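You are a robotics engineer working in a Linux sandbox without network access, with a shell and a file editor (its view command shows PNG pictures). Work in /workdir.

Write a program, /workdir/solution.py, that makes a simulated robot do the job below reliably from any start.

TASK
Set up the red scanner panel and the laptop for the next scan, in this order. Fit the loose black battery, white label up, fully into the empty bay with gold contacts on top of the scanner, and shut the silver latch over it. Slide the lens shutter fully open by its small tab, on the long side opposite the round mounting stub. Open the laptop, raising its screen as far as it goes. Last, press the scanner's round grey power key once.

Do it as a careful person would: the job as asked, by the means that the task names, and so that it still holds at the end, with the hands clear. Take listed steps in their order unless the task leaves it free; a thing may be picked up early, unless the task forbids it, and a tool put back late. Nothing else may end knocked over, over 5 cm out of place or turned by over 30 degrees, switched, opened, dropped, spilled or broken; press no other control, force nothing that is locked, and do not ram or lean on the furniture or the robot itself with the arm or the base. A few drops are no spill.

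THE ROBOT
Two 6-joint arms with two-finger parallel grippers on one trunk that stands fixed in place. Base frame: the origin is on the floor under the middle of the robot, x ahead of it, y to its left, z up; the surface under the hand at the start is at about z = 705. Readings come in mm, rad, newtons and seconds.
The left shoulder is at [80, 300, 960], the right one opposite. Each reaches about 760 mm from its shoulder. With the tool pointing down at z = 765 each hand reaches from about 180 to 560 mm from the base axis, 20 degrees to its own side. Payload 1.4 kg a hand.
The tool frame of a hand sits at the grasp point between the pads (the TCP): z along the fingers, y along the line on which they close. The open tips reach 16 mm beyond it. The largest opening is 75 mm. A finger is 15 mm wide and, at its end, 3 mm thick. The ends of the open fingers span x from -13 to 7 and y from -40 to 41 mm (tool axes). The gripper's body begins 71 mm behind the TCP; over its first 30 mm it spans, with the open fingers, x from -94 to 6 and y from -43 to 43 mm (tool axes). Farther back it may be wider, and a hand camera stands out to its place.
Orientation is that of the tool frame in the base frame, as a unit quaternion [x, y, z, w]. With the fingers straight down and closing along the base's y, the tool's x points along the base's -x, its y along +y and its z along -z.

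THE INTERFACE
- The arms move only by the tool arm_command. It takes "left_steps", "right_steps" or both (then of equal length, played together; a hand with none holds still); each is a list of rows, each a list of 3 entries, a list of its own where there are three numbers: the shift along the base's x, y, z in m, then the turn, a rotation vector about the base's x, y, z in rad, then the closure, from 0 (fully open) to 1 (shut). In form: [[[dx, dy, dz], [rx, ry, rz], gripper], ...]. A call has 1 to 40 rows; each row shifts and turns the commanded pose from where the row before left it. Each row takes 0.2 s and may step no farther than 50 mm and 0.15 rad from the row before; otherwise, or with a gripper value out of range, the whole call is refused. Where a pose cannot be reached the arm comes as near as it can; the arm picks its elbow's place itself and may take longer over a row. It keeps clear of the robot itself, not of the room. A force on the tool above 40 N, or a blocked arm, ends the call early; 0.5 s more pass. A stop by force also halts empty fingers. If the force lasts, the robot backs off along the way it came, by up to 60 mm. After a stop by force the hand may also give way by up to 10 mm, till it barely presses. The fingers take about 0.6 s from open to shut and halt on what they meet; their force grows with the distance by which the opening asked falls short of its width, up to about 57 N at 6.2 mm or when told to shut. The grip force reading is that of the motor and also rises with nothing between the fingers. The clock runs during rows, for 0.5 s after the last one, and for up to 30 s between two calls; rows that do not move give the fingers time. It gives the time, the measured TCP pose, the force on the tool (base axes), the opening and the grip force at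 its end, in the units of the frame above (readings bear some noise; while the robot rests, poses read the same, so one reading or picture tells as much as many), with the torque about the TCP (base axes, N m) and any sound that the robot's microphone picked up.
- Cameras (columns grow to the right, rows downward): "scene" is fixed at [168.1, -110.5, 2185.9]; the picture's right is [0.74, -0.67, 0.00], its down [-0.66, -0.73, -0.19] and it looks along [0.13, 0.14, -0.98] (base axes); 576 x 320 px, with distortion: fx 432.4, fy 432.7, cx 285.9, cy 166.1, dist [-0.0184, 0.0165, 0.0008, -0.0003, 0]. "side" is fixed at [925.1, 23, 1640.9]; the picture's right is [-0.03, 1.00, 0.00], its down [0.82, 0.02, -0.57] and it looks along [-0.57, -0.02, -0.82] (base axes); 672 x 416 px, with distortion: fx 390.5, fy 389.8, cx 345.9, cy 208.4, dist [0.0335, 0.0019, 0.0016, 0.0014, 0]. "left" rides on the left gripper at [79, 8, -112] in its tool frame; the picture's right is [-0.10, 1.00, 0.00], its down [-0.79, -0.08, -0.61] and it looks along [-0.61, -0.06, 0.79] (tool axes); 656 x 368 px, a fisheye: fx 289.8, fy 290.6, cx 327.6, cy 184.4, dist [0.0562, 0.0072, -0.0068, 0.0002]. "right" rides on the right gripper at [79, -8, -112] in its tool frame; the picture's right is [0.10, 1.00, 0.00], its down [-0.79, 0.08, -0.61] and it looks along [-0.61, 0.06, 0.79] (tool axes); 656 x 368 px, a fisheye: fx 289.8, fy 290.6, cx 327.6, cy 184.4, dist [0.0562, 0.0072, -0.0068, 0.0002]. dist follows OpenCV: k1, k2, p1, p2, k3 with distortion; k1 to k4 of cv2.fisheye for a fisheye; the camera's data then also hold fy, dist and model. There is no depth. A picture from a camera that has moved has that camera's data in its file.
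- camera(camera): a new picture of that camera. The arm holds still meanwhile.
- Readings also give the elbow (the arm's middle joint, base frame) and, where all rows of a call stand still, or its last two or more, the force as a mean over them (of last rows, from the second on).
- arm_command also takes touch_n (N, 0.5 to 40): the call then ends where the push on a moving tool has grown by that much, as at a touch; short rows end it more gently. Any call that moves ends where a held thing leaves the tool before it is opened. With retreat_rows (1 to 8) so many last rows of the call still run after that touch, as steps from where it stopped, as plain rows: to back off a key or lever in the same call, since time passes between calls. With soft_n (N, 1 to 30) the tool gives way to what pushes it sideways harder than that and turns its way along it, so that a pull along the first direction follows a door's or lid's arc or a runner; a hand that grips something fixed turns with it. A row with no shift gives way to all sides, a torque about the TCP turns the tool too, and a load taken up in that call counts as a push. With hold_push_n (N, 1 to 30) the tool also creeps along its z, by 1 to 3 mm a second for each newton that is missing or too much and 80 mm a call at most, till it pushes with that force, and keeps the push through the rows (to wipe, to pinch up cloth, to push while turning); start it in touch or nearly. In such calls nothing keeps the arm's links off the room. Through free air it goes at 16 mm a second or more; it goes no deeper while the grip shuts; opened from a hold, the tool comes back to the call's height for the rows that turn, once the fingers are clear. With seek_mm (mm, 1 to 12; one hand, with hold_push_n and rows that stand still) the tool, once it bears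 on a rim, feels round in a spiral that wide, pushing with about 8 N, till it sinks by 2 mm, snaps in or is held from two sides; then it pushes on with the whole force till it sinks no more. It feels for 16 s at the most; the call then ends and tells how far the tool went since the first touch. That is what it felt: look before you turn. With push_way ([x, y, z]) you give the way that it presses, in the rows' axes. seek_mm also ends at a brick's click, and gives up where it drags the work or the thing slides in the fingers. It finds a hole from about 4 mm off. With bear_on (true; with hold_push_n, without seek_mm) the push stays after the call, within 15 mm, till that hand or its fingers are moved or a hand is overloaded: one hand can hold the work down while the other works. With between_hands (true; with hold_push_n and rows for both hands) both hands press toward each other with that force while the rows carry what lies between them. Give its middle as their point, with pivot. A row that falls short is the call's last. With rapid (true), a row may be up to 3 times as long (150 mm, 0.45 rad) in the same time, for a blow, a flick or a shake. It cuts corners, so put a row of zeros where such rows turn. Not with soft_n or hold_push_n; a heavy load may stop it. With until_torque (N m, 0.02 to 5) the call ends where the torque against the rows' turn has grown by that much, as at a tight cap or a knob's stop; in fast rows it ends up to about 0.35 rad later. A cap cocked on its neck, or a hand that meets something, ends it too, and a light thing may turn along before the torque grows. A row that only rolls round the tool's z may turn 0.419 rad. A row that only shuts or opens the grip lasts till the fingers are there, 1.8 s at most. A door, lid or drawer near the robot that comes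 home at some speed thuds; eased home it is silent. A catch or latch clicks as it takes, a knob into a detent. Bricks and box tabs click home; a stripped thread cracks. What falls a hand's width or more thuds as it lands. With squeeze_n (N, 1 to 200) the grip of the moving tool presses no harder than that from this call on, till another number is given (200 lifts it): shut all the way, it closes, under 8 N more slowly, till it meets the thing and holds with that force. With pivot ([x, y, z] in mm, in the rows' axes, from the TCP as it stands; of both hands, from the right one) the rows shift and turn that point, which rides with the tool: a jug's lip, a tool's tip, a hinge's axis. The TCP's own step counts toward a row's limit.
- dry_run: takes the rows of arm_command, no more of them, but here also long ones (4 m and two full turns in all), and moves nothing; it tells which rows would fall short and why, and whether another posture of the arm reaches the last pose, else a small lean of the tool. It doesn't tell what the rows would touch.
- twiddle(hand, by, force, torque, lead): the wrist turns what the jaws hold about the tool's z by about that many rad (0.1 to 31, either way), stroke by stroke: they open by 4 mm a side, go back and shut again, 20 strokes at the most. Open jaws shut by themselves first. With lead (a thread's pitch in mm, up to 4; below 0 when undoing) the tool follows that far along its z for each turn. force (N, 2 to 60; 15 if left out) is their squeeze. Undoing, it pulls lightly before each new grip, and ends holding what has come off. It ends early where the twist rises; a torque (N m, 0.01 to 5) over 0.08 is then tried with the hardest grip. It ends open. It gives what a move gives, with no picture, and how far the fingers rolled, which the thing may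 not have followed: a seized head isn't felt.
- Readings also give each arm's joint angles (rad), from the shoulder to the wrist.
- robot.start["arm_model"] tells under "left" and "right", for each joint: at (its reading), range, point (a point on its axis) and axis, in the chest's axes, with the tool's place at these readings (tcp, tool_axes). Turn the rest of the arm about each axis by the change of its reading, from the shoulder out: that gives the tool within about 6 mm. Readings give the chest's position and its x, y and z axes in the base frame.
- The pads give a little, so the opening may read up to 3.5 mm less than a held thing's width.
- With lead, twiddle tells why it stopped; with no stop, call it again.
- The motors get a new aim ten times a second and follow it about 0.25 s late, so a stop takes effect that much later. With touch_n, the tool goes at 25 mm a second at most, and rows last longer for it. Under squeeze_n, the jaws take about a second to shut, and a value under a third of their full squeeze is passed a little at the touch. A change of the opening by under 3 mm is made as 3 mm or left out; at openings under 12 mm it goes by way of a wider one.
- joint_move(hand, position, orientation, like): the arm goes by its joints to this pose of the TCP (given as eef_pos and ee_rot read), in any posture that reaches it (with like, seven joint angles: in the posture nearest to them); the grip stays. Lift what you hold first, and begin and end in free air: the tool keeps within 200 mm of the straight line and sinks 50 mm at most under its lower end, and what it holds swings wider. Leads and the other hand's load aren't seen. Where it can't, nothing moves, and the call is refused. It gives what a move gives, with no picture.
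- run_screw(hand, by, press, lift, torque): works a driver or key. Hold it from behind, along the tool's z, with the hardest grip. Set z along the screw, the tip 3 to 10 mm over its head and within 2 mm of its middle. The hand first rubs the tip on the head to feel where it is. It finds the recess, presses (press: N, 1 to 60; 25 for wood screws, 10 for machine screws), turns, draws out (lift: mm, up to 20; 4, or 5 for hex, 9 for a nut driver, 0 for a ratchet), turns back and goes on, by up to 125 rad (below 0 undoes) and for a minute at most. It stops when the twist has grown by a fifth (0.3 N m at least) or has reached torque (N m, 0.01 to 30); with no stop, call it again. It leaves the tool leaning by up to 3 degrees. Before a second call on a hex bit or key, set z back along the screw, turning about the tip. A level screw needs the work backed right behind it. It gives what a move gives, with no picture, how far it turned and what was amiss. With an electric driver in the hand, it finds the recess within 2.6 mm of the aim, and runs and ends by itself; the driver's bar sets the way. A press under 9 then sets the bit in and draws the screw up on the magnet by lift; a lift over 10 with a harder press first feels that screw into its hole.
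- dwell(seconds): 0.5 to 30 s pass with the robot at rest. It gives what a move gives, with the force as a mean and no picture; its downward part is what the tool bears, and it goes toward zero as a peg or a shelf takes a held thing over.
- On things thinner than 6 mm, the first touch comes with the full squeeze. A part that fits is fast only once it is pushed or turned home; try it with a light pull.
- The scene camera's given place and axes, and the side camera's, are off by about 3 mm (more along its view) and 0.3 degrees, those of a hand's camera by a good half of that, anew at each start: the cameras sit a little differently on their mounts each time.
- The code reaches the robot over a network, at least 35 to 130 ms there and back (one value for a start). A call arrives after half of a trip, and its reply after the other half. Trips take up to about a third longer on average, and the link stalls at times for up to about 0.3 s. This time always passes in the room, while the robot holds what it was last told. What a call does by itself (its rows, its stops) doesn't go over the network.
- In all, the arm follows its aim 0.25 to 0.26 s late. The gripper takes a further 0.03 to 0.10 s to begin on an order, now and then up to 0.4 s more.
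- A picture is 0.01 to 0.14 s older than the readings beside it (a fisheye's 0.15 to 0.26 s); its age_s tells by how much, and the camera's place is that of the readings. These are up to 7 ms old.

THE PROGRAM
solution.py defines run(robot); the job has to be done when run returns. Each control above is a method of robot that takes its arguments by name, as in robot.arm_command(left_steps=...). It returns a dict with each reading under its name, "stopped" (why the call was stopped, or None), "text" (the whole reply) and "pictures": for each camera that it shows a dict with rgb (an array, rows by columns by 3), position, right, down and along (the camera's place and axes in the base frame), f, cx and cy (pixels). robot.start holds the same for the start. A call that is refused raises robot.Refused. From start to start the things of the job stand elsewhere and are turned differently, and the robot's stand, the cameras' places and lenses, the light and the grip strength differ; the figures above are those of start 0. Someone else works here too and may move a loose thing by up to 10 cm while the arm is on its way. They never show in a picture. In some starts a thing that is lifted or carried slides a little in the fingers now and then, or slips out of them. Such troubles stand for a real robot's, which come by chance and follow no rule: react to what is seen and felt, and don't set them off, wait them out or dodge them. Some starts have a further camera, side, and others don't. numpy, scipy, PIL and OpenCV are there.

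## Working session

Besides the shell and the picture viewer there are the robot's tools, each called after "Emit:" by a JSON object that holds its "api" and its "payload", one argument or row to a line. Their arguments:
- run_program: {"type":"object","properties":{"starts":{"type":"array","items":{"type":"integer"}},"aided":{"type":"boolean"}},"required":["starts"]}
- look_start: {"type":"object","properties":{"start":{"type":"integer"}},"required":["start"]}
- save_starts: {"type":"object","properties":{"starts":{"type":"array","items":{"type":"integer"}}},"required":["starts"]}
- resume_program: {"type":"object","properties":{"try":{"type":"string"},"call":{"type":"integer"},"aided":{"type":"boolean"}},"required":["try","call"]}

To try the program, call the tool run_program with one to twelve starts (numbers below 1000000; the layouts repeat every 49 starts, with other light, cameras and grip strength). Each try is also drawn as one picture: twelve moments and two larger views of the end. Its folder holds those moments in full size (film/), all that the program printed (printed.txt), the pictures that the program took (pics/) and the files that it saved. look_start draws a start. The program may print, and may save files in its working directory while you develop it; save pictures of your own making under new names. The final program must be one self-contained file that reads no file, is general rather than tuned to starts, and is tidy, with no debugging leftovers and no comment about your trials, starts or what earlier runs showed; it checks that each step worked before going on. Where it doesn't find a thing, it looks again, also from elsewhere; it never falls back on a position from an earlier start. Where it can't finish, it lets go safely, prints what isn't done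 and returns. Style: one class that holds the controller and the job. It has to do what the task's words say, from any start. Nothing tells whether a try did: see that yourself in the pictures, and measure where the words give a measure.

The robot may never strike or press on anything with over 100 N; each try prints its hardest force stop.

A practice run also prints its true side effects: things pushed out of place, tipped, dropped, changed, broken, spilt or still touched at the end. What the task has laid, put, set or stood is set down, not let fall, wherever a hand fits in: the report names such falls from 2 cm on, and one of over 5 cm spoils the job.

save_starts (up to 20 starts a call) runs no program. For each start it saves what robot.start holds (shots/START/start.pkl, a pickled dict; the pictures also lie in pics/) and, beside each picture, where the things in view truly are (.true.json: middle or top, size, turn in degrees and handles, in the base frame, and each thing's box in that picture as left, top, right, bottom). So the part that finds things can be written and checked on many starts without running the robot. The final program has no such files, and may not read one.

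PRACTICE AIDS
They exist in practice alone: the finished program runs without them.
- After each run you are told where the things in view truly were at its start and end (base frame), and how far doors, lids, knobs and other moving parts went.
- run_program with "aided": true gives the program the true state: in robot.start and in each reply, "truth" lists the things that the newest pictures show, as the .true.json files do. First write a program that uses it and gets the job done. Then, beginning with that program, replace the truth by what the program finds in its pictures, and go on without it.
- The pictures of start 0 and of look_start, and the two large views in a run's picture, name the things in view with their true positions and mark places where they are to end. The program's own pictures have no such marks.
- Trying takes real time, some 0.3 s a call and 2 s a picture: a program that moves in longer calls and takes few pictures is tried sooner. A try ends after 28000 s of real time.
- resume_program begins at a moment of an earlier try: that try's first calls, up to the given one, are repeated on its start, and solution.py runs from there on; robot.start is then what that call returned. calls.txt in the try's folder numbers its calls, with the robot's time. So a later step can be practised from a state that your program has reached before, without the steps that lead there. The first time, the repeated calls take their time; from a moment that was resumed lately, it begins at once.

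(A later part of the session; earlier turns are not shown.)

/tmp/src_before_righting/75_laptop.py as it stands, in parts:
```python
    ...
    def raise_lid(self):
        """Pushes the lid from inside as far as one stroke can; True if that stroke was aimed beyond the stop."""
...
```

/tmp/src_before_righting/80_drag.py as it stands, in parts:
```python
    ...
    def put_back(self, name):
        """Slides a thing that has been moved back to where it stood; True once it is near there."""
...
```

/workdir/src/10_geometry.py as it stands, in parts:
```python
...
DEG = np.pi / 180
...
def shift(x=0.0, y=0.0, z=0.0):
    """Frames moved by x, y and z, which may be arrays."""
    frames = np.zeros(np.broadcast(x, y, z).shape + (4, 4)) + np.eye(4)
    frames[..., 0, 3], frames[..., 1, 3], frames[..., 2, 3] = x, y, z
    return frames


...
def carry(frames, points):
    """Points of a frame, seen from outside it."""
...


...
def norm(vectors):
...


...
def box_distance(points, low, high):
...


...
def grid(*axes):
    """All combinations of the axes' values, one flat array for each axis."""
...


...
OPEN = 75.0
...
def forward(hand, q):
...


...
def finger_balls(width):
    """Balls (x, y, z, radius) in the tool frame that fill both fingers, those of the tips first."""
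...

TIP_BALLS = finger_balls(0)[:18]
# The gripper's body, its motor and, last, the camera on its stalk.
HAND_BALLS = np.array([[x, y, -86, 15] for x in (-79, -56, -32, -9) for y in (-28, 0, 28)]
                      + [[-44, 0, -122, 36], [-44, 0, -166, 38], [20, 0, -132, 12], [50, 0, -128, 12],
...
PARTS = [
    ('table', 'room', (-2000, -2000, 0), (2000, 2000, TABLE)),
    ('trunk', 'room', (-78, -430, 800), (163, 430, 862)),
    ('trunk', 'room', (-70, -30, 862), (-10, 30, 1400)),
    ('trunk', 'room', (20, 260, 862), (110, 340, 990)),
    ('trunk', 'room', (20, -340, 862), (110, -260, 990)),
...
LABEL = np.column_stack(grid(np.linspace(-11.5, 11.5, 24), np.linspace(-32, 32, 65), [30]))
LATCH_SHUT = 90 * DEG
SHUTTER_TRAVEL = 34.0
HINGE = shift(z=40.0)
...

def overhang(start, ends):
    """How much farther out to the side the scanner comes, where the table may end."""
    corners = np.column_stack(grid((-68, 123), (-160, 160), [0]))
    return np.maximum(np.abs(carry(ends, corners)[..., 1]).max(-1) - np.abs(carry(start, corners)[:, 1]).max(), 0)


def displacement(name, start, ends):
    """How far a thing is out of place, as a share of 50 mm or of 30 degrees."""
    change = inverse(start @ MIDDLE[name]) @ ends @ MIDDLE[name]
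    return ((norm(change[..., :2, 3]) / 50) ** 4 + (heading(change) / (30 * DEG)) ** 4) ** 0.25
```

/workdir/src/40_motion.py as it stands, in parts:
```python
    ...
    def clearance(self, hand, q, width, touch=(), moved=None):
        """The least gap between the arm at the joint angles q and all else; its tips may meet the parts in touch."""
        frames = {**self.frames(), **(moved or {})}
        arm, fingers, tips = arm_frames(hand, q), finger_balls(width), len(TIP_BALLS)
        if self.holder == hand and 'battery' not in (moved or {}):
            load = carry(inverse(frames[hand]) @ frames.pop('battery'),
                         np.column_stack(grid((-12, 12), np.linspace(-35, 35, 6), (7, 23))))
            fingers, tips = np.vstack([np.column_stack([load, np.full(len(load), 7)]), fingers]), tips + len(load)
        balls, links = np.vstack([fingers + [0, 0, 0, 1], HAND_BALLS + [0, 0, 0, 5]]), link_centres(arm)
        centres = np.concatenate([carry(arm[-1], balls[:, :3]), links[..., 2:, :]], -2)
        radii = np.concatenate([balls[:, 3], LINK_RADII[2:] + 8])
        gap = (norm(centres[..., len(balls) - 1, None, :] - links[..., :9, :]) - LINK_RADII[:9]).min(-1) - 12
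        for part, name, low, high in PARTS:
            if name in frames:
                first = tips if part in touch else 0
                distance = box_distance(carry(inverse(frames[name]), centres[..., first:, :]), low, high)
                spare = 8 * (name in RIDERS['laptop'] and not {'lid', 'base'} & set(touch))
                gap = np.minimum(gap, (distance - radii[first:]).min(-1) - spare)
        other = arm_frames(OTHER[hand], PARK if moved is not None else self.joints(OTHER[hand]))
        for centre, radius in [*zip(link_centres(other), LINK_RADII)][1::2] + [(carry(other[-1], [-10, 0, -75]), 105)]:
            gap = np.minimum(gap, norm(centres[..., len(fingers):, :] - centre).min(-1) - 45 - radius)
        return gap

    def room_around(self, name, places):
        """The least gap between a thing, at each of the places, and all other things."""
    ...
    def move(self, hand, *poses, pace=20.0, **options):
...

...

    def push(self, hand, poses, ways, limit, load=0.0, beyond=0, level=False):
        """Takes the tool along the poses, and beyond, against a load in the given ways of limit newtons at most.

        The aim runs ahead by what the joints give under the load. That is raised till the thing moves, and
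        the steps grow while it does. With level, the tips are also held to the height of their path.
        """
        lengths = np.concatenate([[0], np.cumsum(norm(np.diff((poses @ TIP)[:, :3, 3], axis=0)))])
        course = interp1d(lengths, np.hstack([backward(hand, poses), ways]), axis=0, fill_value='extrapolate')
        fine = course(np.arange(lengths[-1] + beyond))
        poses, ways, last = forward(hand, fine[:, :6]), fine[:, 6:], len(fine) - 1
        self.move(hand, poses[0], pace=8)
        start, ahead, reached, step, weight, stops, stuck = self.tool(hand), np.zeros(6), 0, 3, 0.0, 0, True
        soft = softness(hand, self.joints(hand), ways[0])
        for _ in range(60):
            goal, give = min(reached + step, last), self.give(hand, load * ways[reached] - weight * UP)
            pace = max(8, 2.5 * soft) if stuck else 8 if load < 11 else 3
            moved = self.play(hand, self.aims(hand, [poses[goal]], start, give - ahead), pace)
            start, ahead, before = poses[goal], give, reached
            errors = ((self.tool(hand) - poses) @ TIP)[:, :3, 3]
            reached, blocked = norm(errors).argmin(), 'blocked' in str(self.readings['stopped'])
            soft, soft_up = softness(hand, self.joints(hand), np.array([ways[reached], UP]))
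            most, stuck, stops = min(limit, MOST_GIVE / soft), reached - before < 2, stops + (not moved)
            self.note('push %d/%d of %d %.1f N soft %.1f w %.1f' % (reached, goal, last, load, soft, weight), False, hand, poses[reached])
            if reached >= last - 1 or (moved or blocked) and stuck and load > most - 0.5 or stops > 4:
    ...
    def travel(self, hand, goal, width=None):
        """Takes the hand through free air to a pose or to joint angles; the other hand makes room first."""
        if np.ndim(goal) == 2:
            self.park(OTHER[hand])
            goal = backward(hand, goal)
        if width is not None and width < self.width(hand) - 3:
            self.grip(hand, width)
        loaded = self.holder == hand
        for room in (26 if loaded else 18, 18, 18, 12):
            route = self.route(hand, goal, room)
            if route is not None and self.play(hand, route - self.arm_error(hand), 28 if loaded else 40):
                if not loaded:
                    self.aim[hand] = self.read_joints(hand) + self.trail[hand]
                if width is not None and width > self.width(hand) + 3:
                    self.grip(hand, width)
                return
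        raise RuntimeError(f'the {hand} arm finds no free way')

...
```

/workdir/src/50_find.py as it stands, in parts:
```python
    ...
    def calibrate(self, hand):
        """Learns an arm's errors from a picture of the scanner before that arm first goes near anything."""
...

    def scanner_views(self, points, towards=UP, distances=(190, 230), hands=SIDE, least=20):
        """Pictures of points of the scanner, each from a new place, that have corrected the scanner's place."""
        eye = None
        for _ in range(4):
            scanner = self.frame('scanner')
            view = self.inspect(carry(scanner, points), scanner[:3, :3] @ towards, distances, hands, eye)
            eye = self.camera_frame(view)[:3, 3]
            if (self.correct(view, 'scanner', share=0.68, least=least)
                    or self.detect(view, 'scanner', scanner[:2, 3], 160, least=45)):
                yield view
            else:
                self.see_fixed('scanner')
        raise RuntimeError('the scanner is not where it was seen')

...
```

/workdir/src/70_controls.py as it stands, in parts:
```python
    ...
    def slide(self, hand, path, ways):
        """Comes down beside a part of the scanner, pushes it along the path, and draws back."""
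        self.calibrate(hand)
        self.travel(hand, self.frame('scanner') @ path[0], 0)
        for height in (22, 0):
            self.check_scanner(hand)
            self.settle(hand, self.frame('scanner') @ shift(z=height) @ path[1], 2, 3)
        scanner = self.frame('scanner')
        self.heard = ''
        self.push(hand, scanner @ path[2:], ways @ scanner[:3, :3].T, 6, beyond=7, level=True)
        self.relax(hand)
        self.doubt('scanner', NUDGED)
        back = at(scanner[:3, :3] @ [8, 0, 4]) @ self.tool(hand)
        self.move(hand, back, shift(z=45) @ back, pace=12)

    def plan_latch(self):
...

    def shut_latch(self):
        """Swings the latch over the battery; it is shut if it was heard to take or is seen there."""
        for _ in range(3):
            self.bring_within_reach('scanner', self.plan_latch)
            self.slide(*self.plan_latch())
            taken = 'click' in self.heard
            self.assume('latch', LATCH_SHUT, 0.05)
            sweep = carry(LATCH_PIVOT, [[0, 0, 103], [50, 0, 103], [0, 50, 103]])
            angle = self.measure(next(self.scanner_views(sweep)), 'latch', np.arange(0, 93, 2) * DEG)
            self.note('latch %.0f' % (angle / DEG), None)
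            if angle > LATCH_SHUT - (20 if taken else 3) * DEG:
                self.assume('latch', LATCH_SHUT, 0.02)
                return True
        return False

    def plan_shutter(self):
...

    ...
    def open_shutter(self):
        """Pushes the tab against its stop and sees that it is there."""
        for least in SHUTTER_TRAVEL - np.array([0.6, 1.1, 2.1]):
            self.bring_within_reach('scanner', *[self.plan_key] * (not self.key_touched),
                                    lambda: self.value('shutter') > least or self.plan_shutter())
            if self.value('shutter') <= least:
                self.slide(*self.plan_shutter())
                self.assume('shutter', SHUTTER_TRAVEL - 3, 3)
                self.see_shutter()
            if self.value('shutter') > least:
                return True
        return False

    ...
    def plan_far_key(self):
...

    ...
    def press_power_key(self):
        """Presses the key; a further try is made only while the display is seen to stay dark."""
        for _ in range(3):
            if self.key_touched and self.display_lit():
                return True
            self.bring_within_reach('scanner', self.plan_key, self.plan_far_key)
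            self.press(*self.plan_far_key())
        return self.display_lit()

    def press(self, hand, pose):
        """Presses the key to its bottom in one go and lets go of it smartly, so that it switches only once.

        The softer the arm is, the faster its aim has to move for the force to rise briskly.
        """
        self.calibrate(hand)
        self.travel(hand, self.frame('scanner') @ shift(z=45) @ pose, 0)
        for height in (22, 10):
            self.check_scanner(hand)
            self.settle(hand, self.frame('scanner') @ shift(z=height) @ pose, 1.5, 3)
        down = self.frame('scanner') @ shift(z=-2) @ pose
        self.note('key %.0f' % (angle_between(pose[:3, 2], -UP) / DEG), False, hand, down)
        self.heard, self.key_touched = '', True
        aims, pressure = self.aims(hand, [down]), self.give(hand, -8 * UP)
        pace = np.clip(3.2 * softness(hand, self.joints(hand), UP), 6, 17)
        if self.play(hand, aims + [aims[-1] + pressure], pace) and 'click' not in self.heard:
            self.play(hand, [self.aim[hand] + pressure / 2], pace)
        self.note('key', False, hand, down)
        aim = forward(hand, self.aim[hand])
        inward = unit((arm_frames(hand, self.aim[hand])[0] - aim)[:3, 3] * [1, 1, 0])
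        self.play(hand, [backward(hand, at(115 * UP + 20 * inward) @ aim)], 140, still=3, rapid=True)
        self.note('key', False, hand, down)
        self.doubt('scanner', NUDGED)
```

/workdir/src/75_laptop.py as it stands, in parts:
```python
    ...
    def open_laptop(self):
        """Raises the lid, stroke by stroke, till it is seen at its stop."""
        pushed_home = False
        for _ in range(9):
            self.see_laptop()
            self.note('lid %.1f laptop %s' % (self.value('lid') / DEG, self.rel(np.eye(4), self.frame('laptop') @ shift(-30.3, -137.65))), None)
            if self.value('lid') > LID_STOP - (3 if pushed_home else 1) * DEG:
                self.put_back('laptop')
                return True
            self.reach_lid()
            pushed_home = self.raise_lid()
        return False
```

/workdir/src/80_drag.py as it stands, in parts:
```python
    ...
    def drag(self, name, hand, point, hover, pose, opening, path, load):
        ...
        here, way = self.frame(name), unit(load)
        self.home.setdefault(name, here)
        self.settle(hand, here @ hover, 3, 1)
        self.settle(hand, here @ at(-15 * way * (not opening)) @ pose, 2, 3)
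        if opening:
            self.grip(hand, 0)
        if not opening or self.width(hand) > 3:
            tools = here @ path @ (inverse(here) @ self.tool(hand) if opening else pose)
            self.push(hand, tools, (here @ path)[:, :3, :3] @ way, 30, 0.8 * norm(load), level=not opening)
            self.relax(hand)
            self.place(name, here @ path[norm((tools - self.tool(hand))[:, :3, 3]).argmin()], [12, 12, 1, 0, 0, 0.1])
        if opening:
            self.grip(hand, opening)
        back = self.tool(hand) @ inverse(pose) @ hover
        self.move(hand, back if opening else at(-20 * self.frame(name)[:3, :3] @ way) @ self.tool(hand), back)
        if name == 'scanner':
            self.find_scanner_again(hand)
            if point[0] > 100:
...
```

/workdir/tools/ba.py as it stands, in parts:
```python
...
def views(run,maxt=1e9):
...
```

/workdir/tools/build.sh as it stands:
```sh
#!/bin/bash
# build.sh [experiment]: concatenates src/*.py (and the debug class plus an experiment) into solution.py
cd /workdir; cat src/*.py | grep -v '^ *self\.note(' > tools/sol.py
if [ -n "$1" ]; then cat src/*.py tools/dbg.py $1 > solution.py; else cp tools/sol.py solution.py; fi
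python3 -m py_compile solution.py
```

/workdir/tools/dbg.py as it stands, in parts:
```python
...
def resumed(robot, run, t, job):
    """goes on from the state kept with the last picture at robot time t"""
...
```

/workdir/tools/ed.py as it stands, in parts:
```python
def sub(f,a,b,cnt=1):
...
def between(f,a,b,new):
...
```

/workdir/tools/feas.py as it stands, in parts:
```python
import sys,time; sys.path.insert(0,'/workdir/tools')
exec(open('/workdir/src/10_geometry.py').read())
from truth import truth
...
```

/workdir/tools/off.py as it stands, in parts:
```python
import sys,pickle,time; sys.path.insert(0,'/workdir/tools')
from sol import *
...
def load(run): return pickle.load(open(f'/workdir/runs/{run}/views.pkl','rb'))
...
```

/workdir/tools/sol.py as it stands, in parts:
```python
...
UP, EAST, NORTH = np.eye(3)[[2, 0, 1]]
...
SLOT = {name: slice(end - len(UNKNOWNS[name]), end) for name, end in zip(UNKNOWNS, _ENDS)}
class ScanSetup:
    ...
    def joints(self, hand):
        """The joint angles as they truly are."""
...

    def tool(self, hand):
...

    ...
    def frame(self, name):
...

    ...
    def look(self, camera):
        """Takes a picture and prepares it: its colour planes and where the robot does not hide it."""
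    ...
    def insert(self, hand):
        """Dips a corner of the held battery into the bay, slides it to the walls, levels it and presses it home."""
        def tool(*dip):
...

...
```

View /workdir/runs/049_start328/film.png

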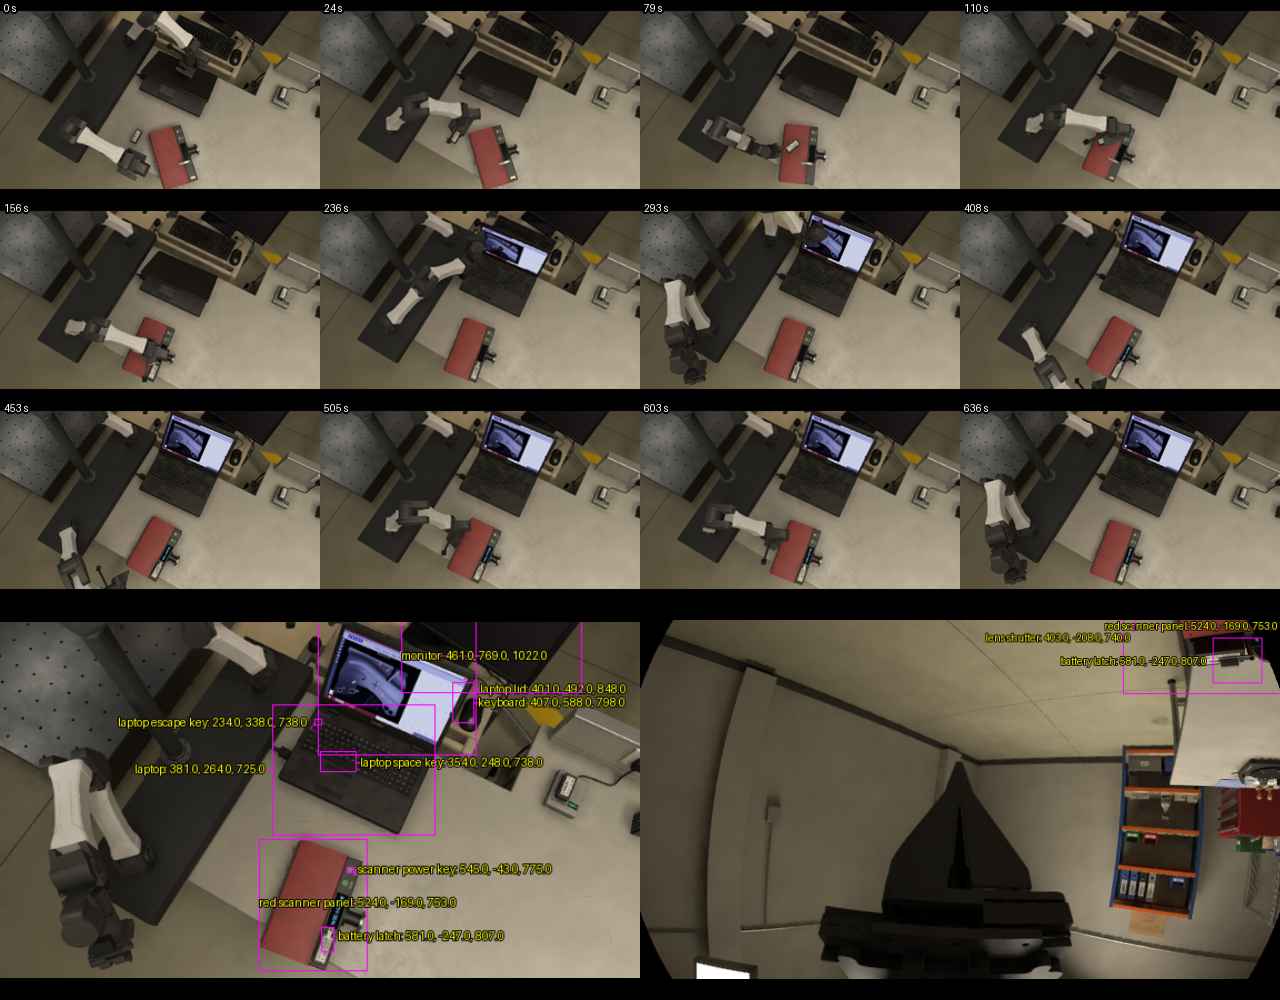

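```bash
cd /workdir; python3 - <<'E'
import json,glob
for s in (8,17,18,27,29,34,36,47):
    f=sorted(glob.glob(f'shots/{s}/pics/*scene*.true.json'))[0]
    T=json.load(open(f))
    T=T if isinstance(T,list) else T.get('things',T)
    for t in T:
        if 'scanner panel' in t['name']: print(s,{k:v for k,v in t.items() if k not in('box','handles')})
E
for r in 330 323; do tools/lg 049_start$r | cut -c1-260 | grep -E 'drag|Not|All'; done; ls runs | tail -40
```

```text
8 {'name': 'red scanner panel', 'centre': [630.0, -183.0, 755.0], 'size': [241.0, 320.0, 100.0], 'yaw': 77.0, 'tilt': 0, 'foot_top_z': [705.0, 804.0]}
17 {'name': 'red scanner panel', 'centre': [613.0, -125.0, 755.0], 'size': [241.0, 320.0, 100.0], 'yaw': 178.0, 'tilt': 0, 'foot_top_z': [705.0, 804.0]}
18 {'name': 'red scanner panel', 'centre': [711.0, -145.0, 755.0], 'size': [241.0, 320.0, 100.0], 'yaw': -162.0, 'tilt': 0, 'foot_top_z': [705.0, 804.0]}
27 {'name': 'red scanner panel', 'centre': [668.0, -145.0, 755.0], 'size': [241.0, 320.0, 100.0], 'yaw': 12.0, 'tilt': 0, 'foot_top_z': [705.0, 804.0]}
29 {'name': 'red scanner panel', 'centre': [701.0, -149.0, 755.0], 'size': [241.0, 320.0, 100.0], 'yaw': 164.0, 'tilt': 0, 'foot_top_z': [705.0, 804.0]}
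34 {'name': 'red scanner panel', 'centre': [608.0, -133.0, 755.0], 'size': [241.0, 320.0, 100.0], 'yaw': -135.0, 'tilt': 0, 'foot_top_z': [705.0, 804.0]}
36 {'name': 'red scanner panel', 'centre': [603.0, -156.0, 755.0], 'size': [241.0, 320.0, 100.0], 'yaw': 162.0, 'tilt': 0, 'foot_top_z': [705.0, 805.0]}
47 {'name': 'red scanner panel', 'centre': [727.0, -144.0, 755.0], 'size': [241.0, 320.0, 100.0], 'yaw': -179.0, 'tilt': 0, 'foot_top_z': [705.0, 804.0]}
drag scanner right [142.4 11] load [13.8 5 5.9] to [87.5 39.8 0 0 0 9 ] t85;  see 18 right ('scanner',) 0.00 0 False; shutter 32.0 t152; 
dragged [79.3 24.3 -0.7 -0.4 -0.3 3.6]; from home [79.3 24.3 -0.7 -0.4 -0.3 3.6] t152; shutter 35.5 t176; DONE open the shutter t176; 
drag scanner right [142.4 46.5] load [-10.4 6 0 ] to [-35.4 15.2 0 0 0 13.5] t425;  see 73 right ('scanner',) 0.00 0 False; shutter 35.5 t460; 
dragged [-30.5 15.5 -1.7 0.5 1 12.4]; from home [48.8 35.2 -3.7 -0.7 0.3 16.1] t460; 
drag scanner right [ 82.3 176] load [ -3.6 -14.5 0 ] to [ -7.5 -28.8 0 0 0 -1.1] t460; 
dragged [-1 -4.6 0.2 0.2 0.4 -0.2]; from home [49.2 30.9 -3.6 -0.6 0.8 15.9] t488; 
drag scanner right [ 139.2 -136] load [-9 -2.2 0 ] to [-7.4 -1.5 0 0 0 -4.6] t488; shutter 35.0 t514; 
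dragged [-6.4 3.5 0.6 0 0 -2.9]; from home [42.3 32.5 -3.1 -0.6 0.7 13 ] t514; 
drag scanner right [141.6 46] load [-10.4 6 0 ] to [-11.4 6 0 0 0 4.5] t514; shutter 35.5 t542; 
dragged [-9.7 5.3 0.3 0.1 -0.3 4.1]; from home [31.4 35.3 -3.3 -0.7 0.9 17 ] t542; 
drag scanner right [ 138.3 -136] load [-9 -2.2 0 ] to [-7.4 -1.5 0 0 0 -4.6] t542; shutter 35.0 t569; 
dragged [-5.4 -1.1 0 -0 0 -2.8]; from home [26.7 32.5 -3.2 -0.8 0.9 14.2] t569; 
drag scanner right [ 82.3 176] load [ -3.6 -14.5 0 ] to [ -7.5 -28.8 0 0 0 -1.1] t569; 
dragged [-1.2 -5.7 -0.1 0.1 0.1 -0.2]; from home [27.1 26.9 -3.4 -0.7 1.1 14 ] t599; 
drag scanner right [ 138.3 -136] load [-9 -2.2 0 ] to [-7.4 -1.5 0 0 0 -4.6] t599; shutter 35.5 t622; 
dragged [-6.7 3.9 0 0 0 -3 ]; from home [19.9 28.9 -3.2 -0.8 1 11 ] t622; 
All is done.; 
drag scanner left [142.4 11] load [11.7 -6.7 5.4] to [ 62 -50.8 0 0 0 -18.6] t42;  see 13 left ('scanner',) 0.00 0 False; shutter 0.5 t113; 
dragged [ 61.1 -41.7 0.4 0.2 -0.3 -19.6]; from home [ 61.1 -41.7 0.4 0.2 -0.3 -19.6] t113; pick label right pitch 10 [ 0 0 29] ; 
drag scanner right [ 139.1 11.5] load [13.8 5 5.9] to [152.8 81 0 0 0 15.8] t318; shutter 35.0 t392; 
dragged [134.6 72.3 -1.3 -0.1 -0.1 8.7]; from home [212.2 -15.7 -0.7 -0.3 -0.3 -10.5] t392; DONE open the shutter t392;  see 52 side ('laptop',) 0.50 10 False; 
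drag scanner right [142.4 46] load [-10.4 6 0 ] to [-112.2 19.4 0 0 0 40.4] t532;  see 73 right ('scanner',) 0.00 0 False;  !! right 564.7 F 40 N; shutter 35.5 t584; 
dragged [-104.2 19 -1.3 0.3 0.7 40.4]; from home [112.1 21.8 -1.5 -0.4 -0.1 30 ] t584; 
drag scanner left [ 138.3 -136] load [-10 0 0] to [-66.4 22.4 0 0 0 -37.4] t584;  !! left 607.9 F 40 N; shutter 36.0 t636; 
dragged [-83.9 19.7 -0.1 0.1 -0.1 -31 ]; from home [29.2 -3 -1.4 -0.5 -0.3 -1 ] t636; 
All is done.; 
042_start255
042_start257
042_start262
042_start265
042_start269
042_start283
042_start285
042_start293
043_start134
044_start269
045_start269
046_start0
046_start11
046_start24
046_start27
046_start34
046_start39
047_start0
047_start24
047_start34
047_start39
047_start73
048_start0
048_start14
048_start17
048_start20
049_start295
049_start299
049_start302
049_start308
049_start312
049_start321
049_start323
049_start327
049_start328
049_start330
049_start333
049_start341
050_start1
051_start1
```

```bash
cd /workdir; grep -n -A34 'drag scanner right \[ *32.3' runs/049_start328/printed.txt | head -60 | cut -c1-200; sed -n 225,232p runs/049_start328/calls.txt; cat exp/e20.py | head -40
```

```text
225 318.1 s arm_command
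226 320.0 s arm_command
227 320.1 s camera
228 326.9 s arm_command
229 327.1 s camera
230 328.4 s arm_command
231 330.0 s arm_command
232 331.0 s arm_command
def run(robot): guarded(robot, job)
def job(j):
    import re
    rng=np.random.default_rng(3); out=[]
    j.survey()
    for hand in SIDE:
      j.play(hand,[np.array([0.2,0.5,1.7,0.9,np.pi/2,0])]); here=forward(hand,j.aim[hand])
      turns=leaning((0,10,20,30,45,60),15)
      n=0
      while n<260:
        R=turns[rng.integers(len(turns))]
        P=shift(340,SIDE[hand]*rng.uniform(-60,420),rng.uniform(720,850))@R
        path=shift(-6.0*np.arange(39))@P; q=backward(hand,path); room=j.joint_room(hand,q)
        if room[:24].min()<0.05 or norm(rotation_between(here,P))>2.6: continue
        n+=1
        rows=[[((P-here)[:3,3]/1000).tolist(),rotation_between(here,P).tolist(),1]]+[[[-0.006,0,0],[0,0,0],1]]*38
        r=j.robot.dry_run(**{hand+'_steps':rows})
        out.append((hand,P,r['text']))
      j.park(hand)
    pickle.dump(out,open('map.pkl','wb'))
```

```bash
cd /workdir; ls runs/049_start328 | head; grep -n 'drag scanner' runs/049_start328/printed.txt | cut -c1-150; wc -l runs/049_start328/printed.txt; cat tools/pr; awk '/drag scanner/{n++} n==3' runs/049_start328/printed.txt | grep -v '^$' | cut -c1-170 | head -50
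```

```text
calls.pkl
calls.txt
film
film.png
pics
printed.txt
solution.py
views.pkl
14:drag scanner right hold [141.6  11.   50.3 163.1  -0.  -76.1] load [11.7 -6.7  5.4] to [ 94.2 -96.9   0.    0.    0.  -31.6] t47
169:drag scanner right hold [ 82.3 176.   46.8 112.  -30.  -19.1] load [ -3.6 -14.5   0. ] to [-15.6 -57.5   0.    0.    0.   -2.3] t320
187:drag scanner right hold [ 32.3 176.   46.8 112.  -30.  -19.1] load [ -3.5 -13.9   0. ] to [ -7.1 -35.6   0.    0.    0.    5.4] t360
202:drag scanner right hold [-12.7 175.   46.8 118.7  -0.  -37.8] load [ -3.  -12.1   0. ] to [ -5.1 -33.9   0.    0.    0.   10.9] t394
219:drag scanner right hold [ 82.3 176.   46.8 112.  -30.  -19.1] load [ -3.6 -14.5   0. ] to [-12.8 -48.    0.    0.    0.   -1.9] t427
234:drag scanner right hold [140.4  47.5  52.3 169.1  -0.  -61.6] load [-8.  8.  0.] to [-8.4  7.8  0.   0.   0.   4.6] t460
256:drag scanner right hold [ 32.3 176.   46.8 112.  -30.  -19.1] load [ -3.5 -13.9   0. ] to [ -7.1 -35.6   0.    0.    0.    5.4] t516
272:drag scanner right hold [141.6  47.   50.3 163.1  -0.  -76.1] load [-8.1  8.1  0. ] to [-8.5  7.8  0.   0.   0.   4.6] t550
293:drag scanner right hold [ -8.9 173.6  46.8 119.7 -21.1 -49.8] load [ -3.  -12.1   0. ] to [ -4.6 -27.1   0.    0.    0.    8.7] t605
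2809 runs/049_start328/printed.txt
#!/bin/bash
# prints a run's log without blank lines; default: the newest run
d=${1:+/workdir/runs/$1}; d=${d:-$(ls -dt /workdir/runs/* | head -1)}; echo $d; grep -v '^$' $d/printed.txt | cut -c1-${2:-200}
drag scanner right hold [ 32.3 176.   46.8 112.  -30.  -19.1] load [ -3.5 -13.9   0. ] to [ -7.1 -35.6   0.    0.    0.    5.4] t360
  see 51 right ('scanner',) 0.92 35 True
push 4/3 of 42 11.4 N soft 3.0 w 0.0 r t375 err [-2.3  1.2  2.7] [ 1.4  0.7 -0.1] F [-4.6, -11.5, 1.6] w 0.0 46.5
push 4/12 of 42 11.1 N soft 3.0 w 0.3 r t377 err [-2.2  1.6  2.5] [ 1.6  1.8 -0.2] F [-6.8, -14.9, 2.9] w 0.0 45.3
push 5/7 of 42 15.3 N soft 3.0 w 0.6 r t378 err [-3.   1.5  2.6] [ 1.6  1.6 -0.1] F [-4.6, -17.5, 1.5] w 0.0 46.1
push 5/8 of 42 17.5 N soft 2.9 w 1.0 r t379 err [-3.6  2.2  2.7] [ 2.   1.5 -0.2] F [-7.6, -16.7, 4.0] w 0.0 46.2
push 5/8 of 42 20.0 N soft 2.9 w 1.3 r t380 err [-4.   2.8  2.5] [ 2.2  1.6 -0.3] F [-7.9, -17.4, 4.5] w 0.0 45.9
push 5/8 of 42 22.5 N soft 2.9 w 1.6 r t381 err [-4.2  3.2  2.5] [ 2.3  1.6 -0.3] F [-7.8, -22.5, 4.2] w 0.0 45.4
push 6/8 of 42 25.1 N soft 2.9 w 2.0 r t382 err [-5.   3.1  2.7] [2.3 1.6 0. ] F [-9.3, -21.0, 4.9] w 0.0 46.4
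push 6/9 of 42 27.3 N soft 2.9 w 2.3 r t383 err [-5.2  3.5  2.7] [ 2.5  1.9 -0.1] F [-8.6, -28.0, 3.8] w 0.0 45.9
push 7/9 of 42 29.8 N soft 2.9 w 2.7 r t384 err [-6.   3.3  2.7] [ 2.6  1.8 -0.2] F [-10.0, -30.1, 3.8] w 0.0 45.8
  see 53 scene ('scanner',) 0.91 124 True
  see 53 side ('scanner',) 0.85 83 True
  see 54 right ('scanner',) 0.96 80 True
dragged [ 0.2 -0.1 -0.   0.1 -0.1  0.1]; from home [ 82.8 -72.8  -1.6  -0.6  -0.2 -44.8] t394
```

```bash
cd /workdir; tools/pr 049_start295 260 | awk '/DONE shut the latch/{f=1} f' | head -50
```

```text
DONE shut the latch t168
  see 37 right ('scanner',) 1.00 42 True
  see 38 right ('scanner',) 1.00 39 True
push 1/3 of 42 0.0 N soft 7.3 w 0.0 r t177 err [ 0.3  0.1 -0.4] [ 0.5 -0.3  0.1] F [1.9, 2.1, -1.1] w 0.0 33.1
push 10/4 of 42 1.8 N soft 7.3 w -0.1 r t178 err [ 0.8 -0.   0.4] [-0.2  1.   0.3] F [3.4, 3.7, -2.3] w 0.0 32.6
push 22/24 of 42 0.9 N soft 7.1 w 0.0 r t179 err [-0.2  0.3  0.5] [ 0.5 -0.3  0.4] F [3.3, 2.7, -1.9] w 0.0 33.0
push 34/32 of 42 1.2 N soft 7.1 w 0.2 r t180 err [0.  0.5 0.3] [0.2 0.2 0.3] F [4.0, 4.8, -3.1] w 0.0 32.7
push 35/37 of 42 0.9 N soft 7.0 w 0.3 r t182 err [-0.4  0.5  0.2] [ 0.6 -0.4  0.1] F [3.5, 3.3, -2.0] w 0.0 32.8
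push 37/38 of 42 2.7 N soft 7.0 w 0.3 r t182 err [-0.   1.1 -0.1] [ 0.9 -0.2  0.1] F [4.0, 1.5, -1.4] w 0.0 33.3
push 36/40 of 42 2.9 N soft 7.0 w 0.3 r t184 err [-0.9  0.9  0. ] [ 0.8 -0.3  0.1] F [5.6, 2.0, -3.0] w 0.0 32.5
  !! right 184.3 None 
push 36/39 of 42 4.9 N soft 7.0 w 0.3 r t184 err [-0.9  0.9  0. ] [ 0.8 -0.3  0.1] F [5.0, 1.5, -2.5] w 0.0 33.0
  !! right 185.2 None 
push 36/39 of 42 4.0 N soft 7.0 w 0.3 r t185 err [-0.9  0.9  0. ] [ 0.8 -0.3  0.1] F [5.1, 1.9, -1.4] w 0.0 33.1
  !! right 186.0 None 
push 36/39 of 42 3.2 N soft 7.0 w 0.3 r t186 err [-0.9  0.9  0. ] [ 0.8 -0.3  0.1] F [5.2, 1.7, -2.7] w 0.0 32.6
  !! right 186.8 None 
push 36/39 of 42 2.5 N soft 7.0 w 0.3 r t187 err [-0.9  0.9  0. ] [ 0.8 -0.3  0.1] F [6.0, 2.0, -2.5] w 0.0 33.1
  !! right 187.6 None 
push 36/39 of 42 2.0 N soft 7.0 w 0.3 r t188 err [-0.9  0.9  0. ] [ 0.8 -0.3  0.1] F [5.0, 2.6, -2.5] w 0.0 32.2
  !! right 189.3 None 
  !! right 190.2 None 
  !! right 191.0 None 
  !! right 191.8 None 
  !! right 192.7 None 
Mishap: the right arm finds no free way
  !! right 194.3 None 
  see 40 scene ('scanner',) 0.91 106 True
  see 40 side ('scanner',) 0.81 64 True
  see 42 scene ('laptop',) 0.94 47 True
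  see 42 side ('laptop',) 0.62 5 False
  see 43 right ('scanner',) 1.00 40 True
  see 44 right ('scanner',) 1.00 36 True
push 3/3 of 14 0.0 N soft 7.1 w 0.0 r t212 err [-0.2  0.3  0.4] [-0.   0.1 -0. ] F [2.8, 6.8, -2.3] w 0.0 32.7
push 6/6 of 14 0.0 N soft 7.1 w 0.1 r t213 err [-0.5  1.2  0.3] [0.  0.1 0.1] F [2.5, 2.3, -2.2] w 0.0 32.5
push 7/9 of 14 0.0 N soft 7.0 w 0.2 r t214 err [-0.4  1.1  0.1] [ 0.2 -0.   0.1] F [3.1, 3.7, -2.0] w 0.0 32.9
push 8/10 of 14 1.8 N soft 7.1 w 0.3 r t215 err [-0.8  1.1  0.4] [0.3 0.2 0.2] F [4.8, 5.0, -0.4] w 0.0 32.8
  !! right 215.8 None 
push 9/11 of 14 3.6 N soft 7.1 w 0.4 r t216 err [-0.5  1.5 -0.2] [0.3 0.4 0.2] F [6.2, 3.8, -1.2] w 0.0 32.5
  !! right 216.7 None 
push 9/12 of 14 2.9 N soft 7.1 w 0.4 r t217 err [-0.5  1.4 -0.3] [0.3 0.4 0.2] F [6.4, 3.9, -1.1] w 0.0 33.0
  !! right 217.5 None 
push 9/12 of 14 2.3 N soft 7.0 w 0.4 r t218 err [-0.4  1.3 -0.2] [0.3 0.3 0.2] F [6.1, 4.8, -1.1] w 0.0 32.6
  !! right 218.3 None 
push 9/12 of 14 1.8 N soft 7.0 w 0.4 r t218 err [-0.5  1.3 -0.2] [0.3 0.3 0.1] F [5.3, 3.7, -2.6] w 0.0 32.8
  !! right 219.1 None 
push 9/12 of 14 1.5 N soft 7.0 w 0.4 r t219 err [-0.5  1.3 -0.2] [0.3 0.3 0.1] F [5.3, 3.4, -0.4] w 0.0 33.2
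  !! right 220.7 None 
  !! right 221.7 None 
  !! right 222.5 None 
```

```bash
cd /workdir; tools/py <<'E'
import pickle
V=pickle.load(open('/workdir/runs/049_start295/views.pkl','rb'))
for v in V:
    r=v['readings']
    if 190<r['t']<200 or r['t']>218: print(r['t'], r['stopped'], [l for l in r['text'].split('\n') if 'body' in l or 'reach' in l][:2], np.round(r['right_eef_pos']))
E
grep -n "would meet" -r runs/049_start295/printed.txt | head -3; grep -n "out of reach" runs/049_start295/printed.txt | head; sed -n '/right 184.3/p' runs/049_start295/printed.txt | cat -A | cut -c1-400
```

```text
199.6 None [] [ 226. -487. 1074.]
199.6 None [] [ 226. -487. 1074.]
199.6 None [] [ 226. -487. 1074.]
199.6 None [] [ 226. -487. 1074.]
231.1 None [] [ 225. -494. 1081.]
231.1 None [] [ 225. -494. 1081.]
231.1 None [] [ 225. -494. 1081.]
231.1 None [] [ 225. -494. 1081.]
238.3 None [] [241.  29. 800.]
241.7 None [] [240.  32. 779.]
249.4 None [] [ 249. -473. 1072.]
249.4 None [] [ 249. -473. 1072.]
249.4 None [] [ 249. -473. 1072.]
249.4 None [] [ 249. -473. 1072.]
249.4 None [] [ 249. -473. 1072.]
249.4 None [] [ 249. -473. 1072.]
249.4 None [] [ 249. -473. 1072.]
  !! right 184.3 None $
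```

```bash
cd /workdir; cp -r src src_bak_1130; python3 - <<'E'
import sys; sys.path.insert(0,'/workdir/tools')
from ed import *
sub('10_geometry.py','''TIP_BALLS = finger_balls(0)[:18]
''','''TIP_BALLS = finger_balls(0)[:18]
OPEN_BALLS = finger_balls(OPEN)
''')
between('10_geometry.py','def overhang(','def displacement(','''def overhang(start, ends):
    """How much farther out to the side, where the table may end, the scanner's two outer feet come.

    It stands on three feet, so the outermost one counts less.
    """
    first, last = (np.sort(np.abs(carry(frames, FEET)[..., 1]), -1)[..., 2:] for frames in (start, ends))
    return np.maximum(last - np.maximum(first, first[1] - 45), 0) @ [1, 0.5]


''')
sub('10_geometry.py','''LATCH_SHUT = 90 * DEG
''','''FEET = np.column_stack(grid((-45, 100), (-140, 140), [0]))
LATCH_SHUT = 90 * DEG
''')
sub('40_motion.py','''        return gap

    def room_around''','''        return np.minimum(gap, self.trunk_gap(hand, q))

    def trunk_gap(self, hand, q):
        """The gap that the robot itself sees to its trunk: it goes by the readings and takes the fingers as open."""
        centres = carry(forward(hand, q - self.state[SLOT[hand]]), OPEN_BALLS[:, :3])
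        return (box_distance(centres, *PARTS[1][2:]) - OPEN_BALLS[:, 3]).min(-1) - 3

    def room_around''')
sub('40_motion.py','''            route = self.route(hand, goal, room)
''','''            if self.trunk_gap(hand, self.joints(hand)) < 2:
                self.move(hand, shift(x=10) @ self.tool(hand))
            route = self.route(hand, goal, room)
''')
sub('40_motion.py','''load=0.0, beyond=0, level=False):''','''load=0.0, beyond=0, level=False, caught=np.inf):''')
sub('40_motion.py','''With level, the tips are also held to the height of their path.
''','''With level, the tips are also held to the height of their path.
        A thing that takes more newtons than caught is eased upward, since a foot of it may have caught.
''')
sub('40_motion.py','''            goal, give = min(reached + step, last), self.give(hand, load * ways[reached] - weight * UP)
''','''            lift = np.clip(2 * (load - caught), 0, 14)
            goal, give = min(reached + step, last), self.give(hand, load * ways[reached] + (lift - weight) * UP)
''')
sub('80_drag.py','''30, 0.8 * norm(load), level=not opening)
''','''30, 0.8 * norm(load), level=not opening,
                      caught=19 if name == 'scanner' and not opening else np.inf)
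''')
sub('50_find.py','''    def scanner_views(''','''    def confirmed(self, plan):
        """Makes a plan, and makes it anew if the errors of its arm have yet to be learnt."""
        while found := plan():
            if found[0] in self.calibrated:
                return found
            self.calibrate(found[0])
        raise RuntimeError('the scanner is out of reach')

    def scanner_views(''')
sub('70_controls.py','''        self.calibrate(hand)
        self.travel(hand, self.frame('scanner') @ path[0], 0)''','''        self.travel(hand, self.frame('scanner') @ path[0], 0)''')
sub('70_controls.py','self.slide(*self.plan_latch())','self.slide(*self.confirmed(self.plan_latch))')
sub('70_controls.py','self.slide(*self.plan_shutter())','self.slide(*self.confirmed(self.plan_shutter))')
sub('70_controls.py','self.press(*self.plan_far_key())','self.press(*self.confirmed(self.plan_far_key))')
sub('70_controls.py','''        self.calibrate(hand)
        self.travel(hand, self.frame('scanner') @ shift(z=45) @ pose, 0)''','''        self.travel(hand, self.frame('scanner') @ shift(z=45) @ pose, 0)''')
sub('75_laptop.py','pushed_home = False','pushed_home = 0')
sub('75_laptop.py','LID_STOP - (3 if pushed_home else 1) * DEG','LID_STOP - min(1 + 2 * pushed_home, 7) * DEG')
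sub('75_laptop.py','pushed_home = self.raise_lid()','pushed_home = pushed_home + 1 if self.raise_lid() else 0')
sub('75_laptop.py','''till it is seen at its stop."""''','''till it is seen at its stop, or near it after strokes aimed beyond it."""''')
E
python3 --version
cat > exp/e21.py <<'E'
def run(robot): resumed(robot, '049_start328', 320.1, job)
def job(j):
    j.done.append('press the power key')
    print(j.put_back('scanner'))
    for c in j.fixed_cameras: j.look(c)
E
tools/build.sh exp/e21.py; tools/py <<'E'
import pickle
V=pickle.load(open('/workdir/runs/049_start328/views.pkl','rb'))
print([v['readings']['t'] for v in V if 300<v['readings']['t']<330])
E
```

```text
Python 3.13.15
[309.5, 311.9, 320.0, 326.9]
```

```bash
cd /workdir; sed -i 's/320.1, job/320.0, job/' exp/e21.py; tools/build.sh exp/e21.py
```

```text
(no output)
```

Emit:
{"api": "resume_program", "payload": {
  "try": "049_start328",
  "call": 226,
  "aided": true
}}

```text
start 328: the program ran to its end; ended at 644 s after 194 calls; force stops 2, the hardest at 43 N; side effects: scanner was pushed out of place; picture: runs/052_start328/film.png
truly, at the start (base frame, mm): red scanner panel middle [608.0, -133.0, 755.0], turned -135.0 degrees; battery latch middle [654.0, -162.0, 811.0], turned to 90.0 degrees (shut 0.0, open 90.0); lens shutter middle [510.0, -213.0, 742.0], slid to 0.0 (shut 0.0, open 34.0); laptop lid middle [410.0, 287.0, 815.0], turned to 30.0 degrees (shut 0.0, open 110.0); scanner power key middle [550.0, -19.0, 775.0], slid to -0.0 (shut 0.0, open 2.0); laptop space key middle [354.0, 248.0, 738.0], slid to -0.0 (shut 0.0, open 2.0); laptop middle [382.0, 264.0, 725.0], turned 3.0 degrees; laptop enter key middle [490.0, 292.0, 738.0], slid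 to -0.0 (shut 0.0, open 2.0); battery pack middle [350.0, -150.0, 720.0], turned 0.0 degrees; laptop power key middle [584.0, 384.0, 738.0], slid to -0.0 (shut 0.0, open 2.0); keyboard enter key middle [481.0, 575.0, 807.0], slid to -0.0 (shut 0.0, open 2.0); keyboard middle [407.0, 588.0, 798.0], turned 0.0 degrees; scanner scan key middle [578.0, -47.0, 775.0], slid to -0.0 (shut 0.0, open 2.0); computer mouse middle [651.0, 563.0, 802.0], turned 8.0 degrees; monitor middle [461.0, 769.0, 1022.0], turned -10.0 degrees; mouse cord middle [640.0, 667.0, 788.0]
truly, at the end (base frame, mm): red scanner panel middle [507.0, -160.0, 753.0], turned -180.0 degrees; battery latch middle [551.0, -246.0, 807.0], turned to 0.0 degrees (shut 0.0, open 90.0); lens shutter middle [381.0, -180.0, 740.0], slid to 34.0 (shut 0.0, open 34.0); laptop lid middle [401.0, 492.0, 848.0], turned to 130.0 degrees (shut 0.0, open 110.0); scanner power key middle [546.0, -38.0, 775.0], slid to -0.0 (shut 0.0, open 2.0); scanner scan key middle [546.0, -78.0, 775.0], slid to -0.0 (shut 0.0, open 2.0); battery pack middle [551.0, -265.0, 785.0], turned -180.0 degrees; keyboard middle [407.0, 588.0, 798.0], turned 0.0 degrees; monitor middle [461.0, 769.0, 1022.0], turned -10.0 degrees; laptop escape key middle [234.0, 338.0, 738.0], slid to -0.0 (shut 0.0, open 2.0); keyboard enter key middle [481.0, 575.0, 807.0], slid to -0.0 (shut 0.0, open 2.0); laptop space key middle [354.0, 248.0, 738.0], slid to -0.0 (shut 0.0, open 2.0); laptop middle [381.0, 264.0, 725.0], turned 3.0 degrees
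truly, parts that move: battery latch turns from 0 (shut) to 90 (open) degrees: 90 at the start, -0 to 90 on the way, 0 at the end; lens shutter slides from 0 (shut) to 34 (open) mm: 0 at the start, 0 to 34 on the way, 34 at the end; laptop lid turns from 0 (shut) to 110 (open) degrees: 30 at the start, 30 to 130 on the way, 130 at the end; scanner power key slides from 0 (shut) to 2 (open) mm: -0 at the start, -0 to 1.5 on the way, -0 at the end; laptop space key slides from 0 (shut) to 2 (open) mm: -0 at the start, -0 to -0 on the way, -0 at the end; laptop enter key slides from 0 (shut) to 2 (open) mm: -0 at the start, -0 to -0 on the way, -0 at the end; laptop power key slides from 0 (shut) to 2 (open) mm: -0 at the start, -0 to -0 on the way, -0 at the end; keyboard enter key slides from 0 (shut) to 2 (open) mm: -0 at the start, -0 to -0 on the way, -0 at the end
```

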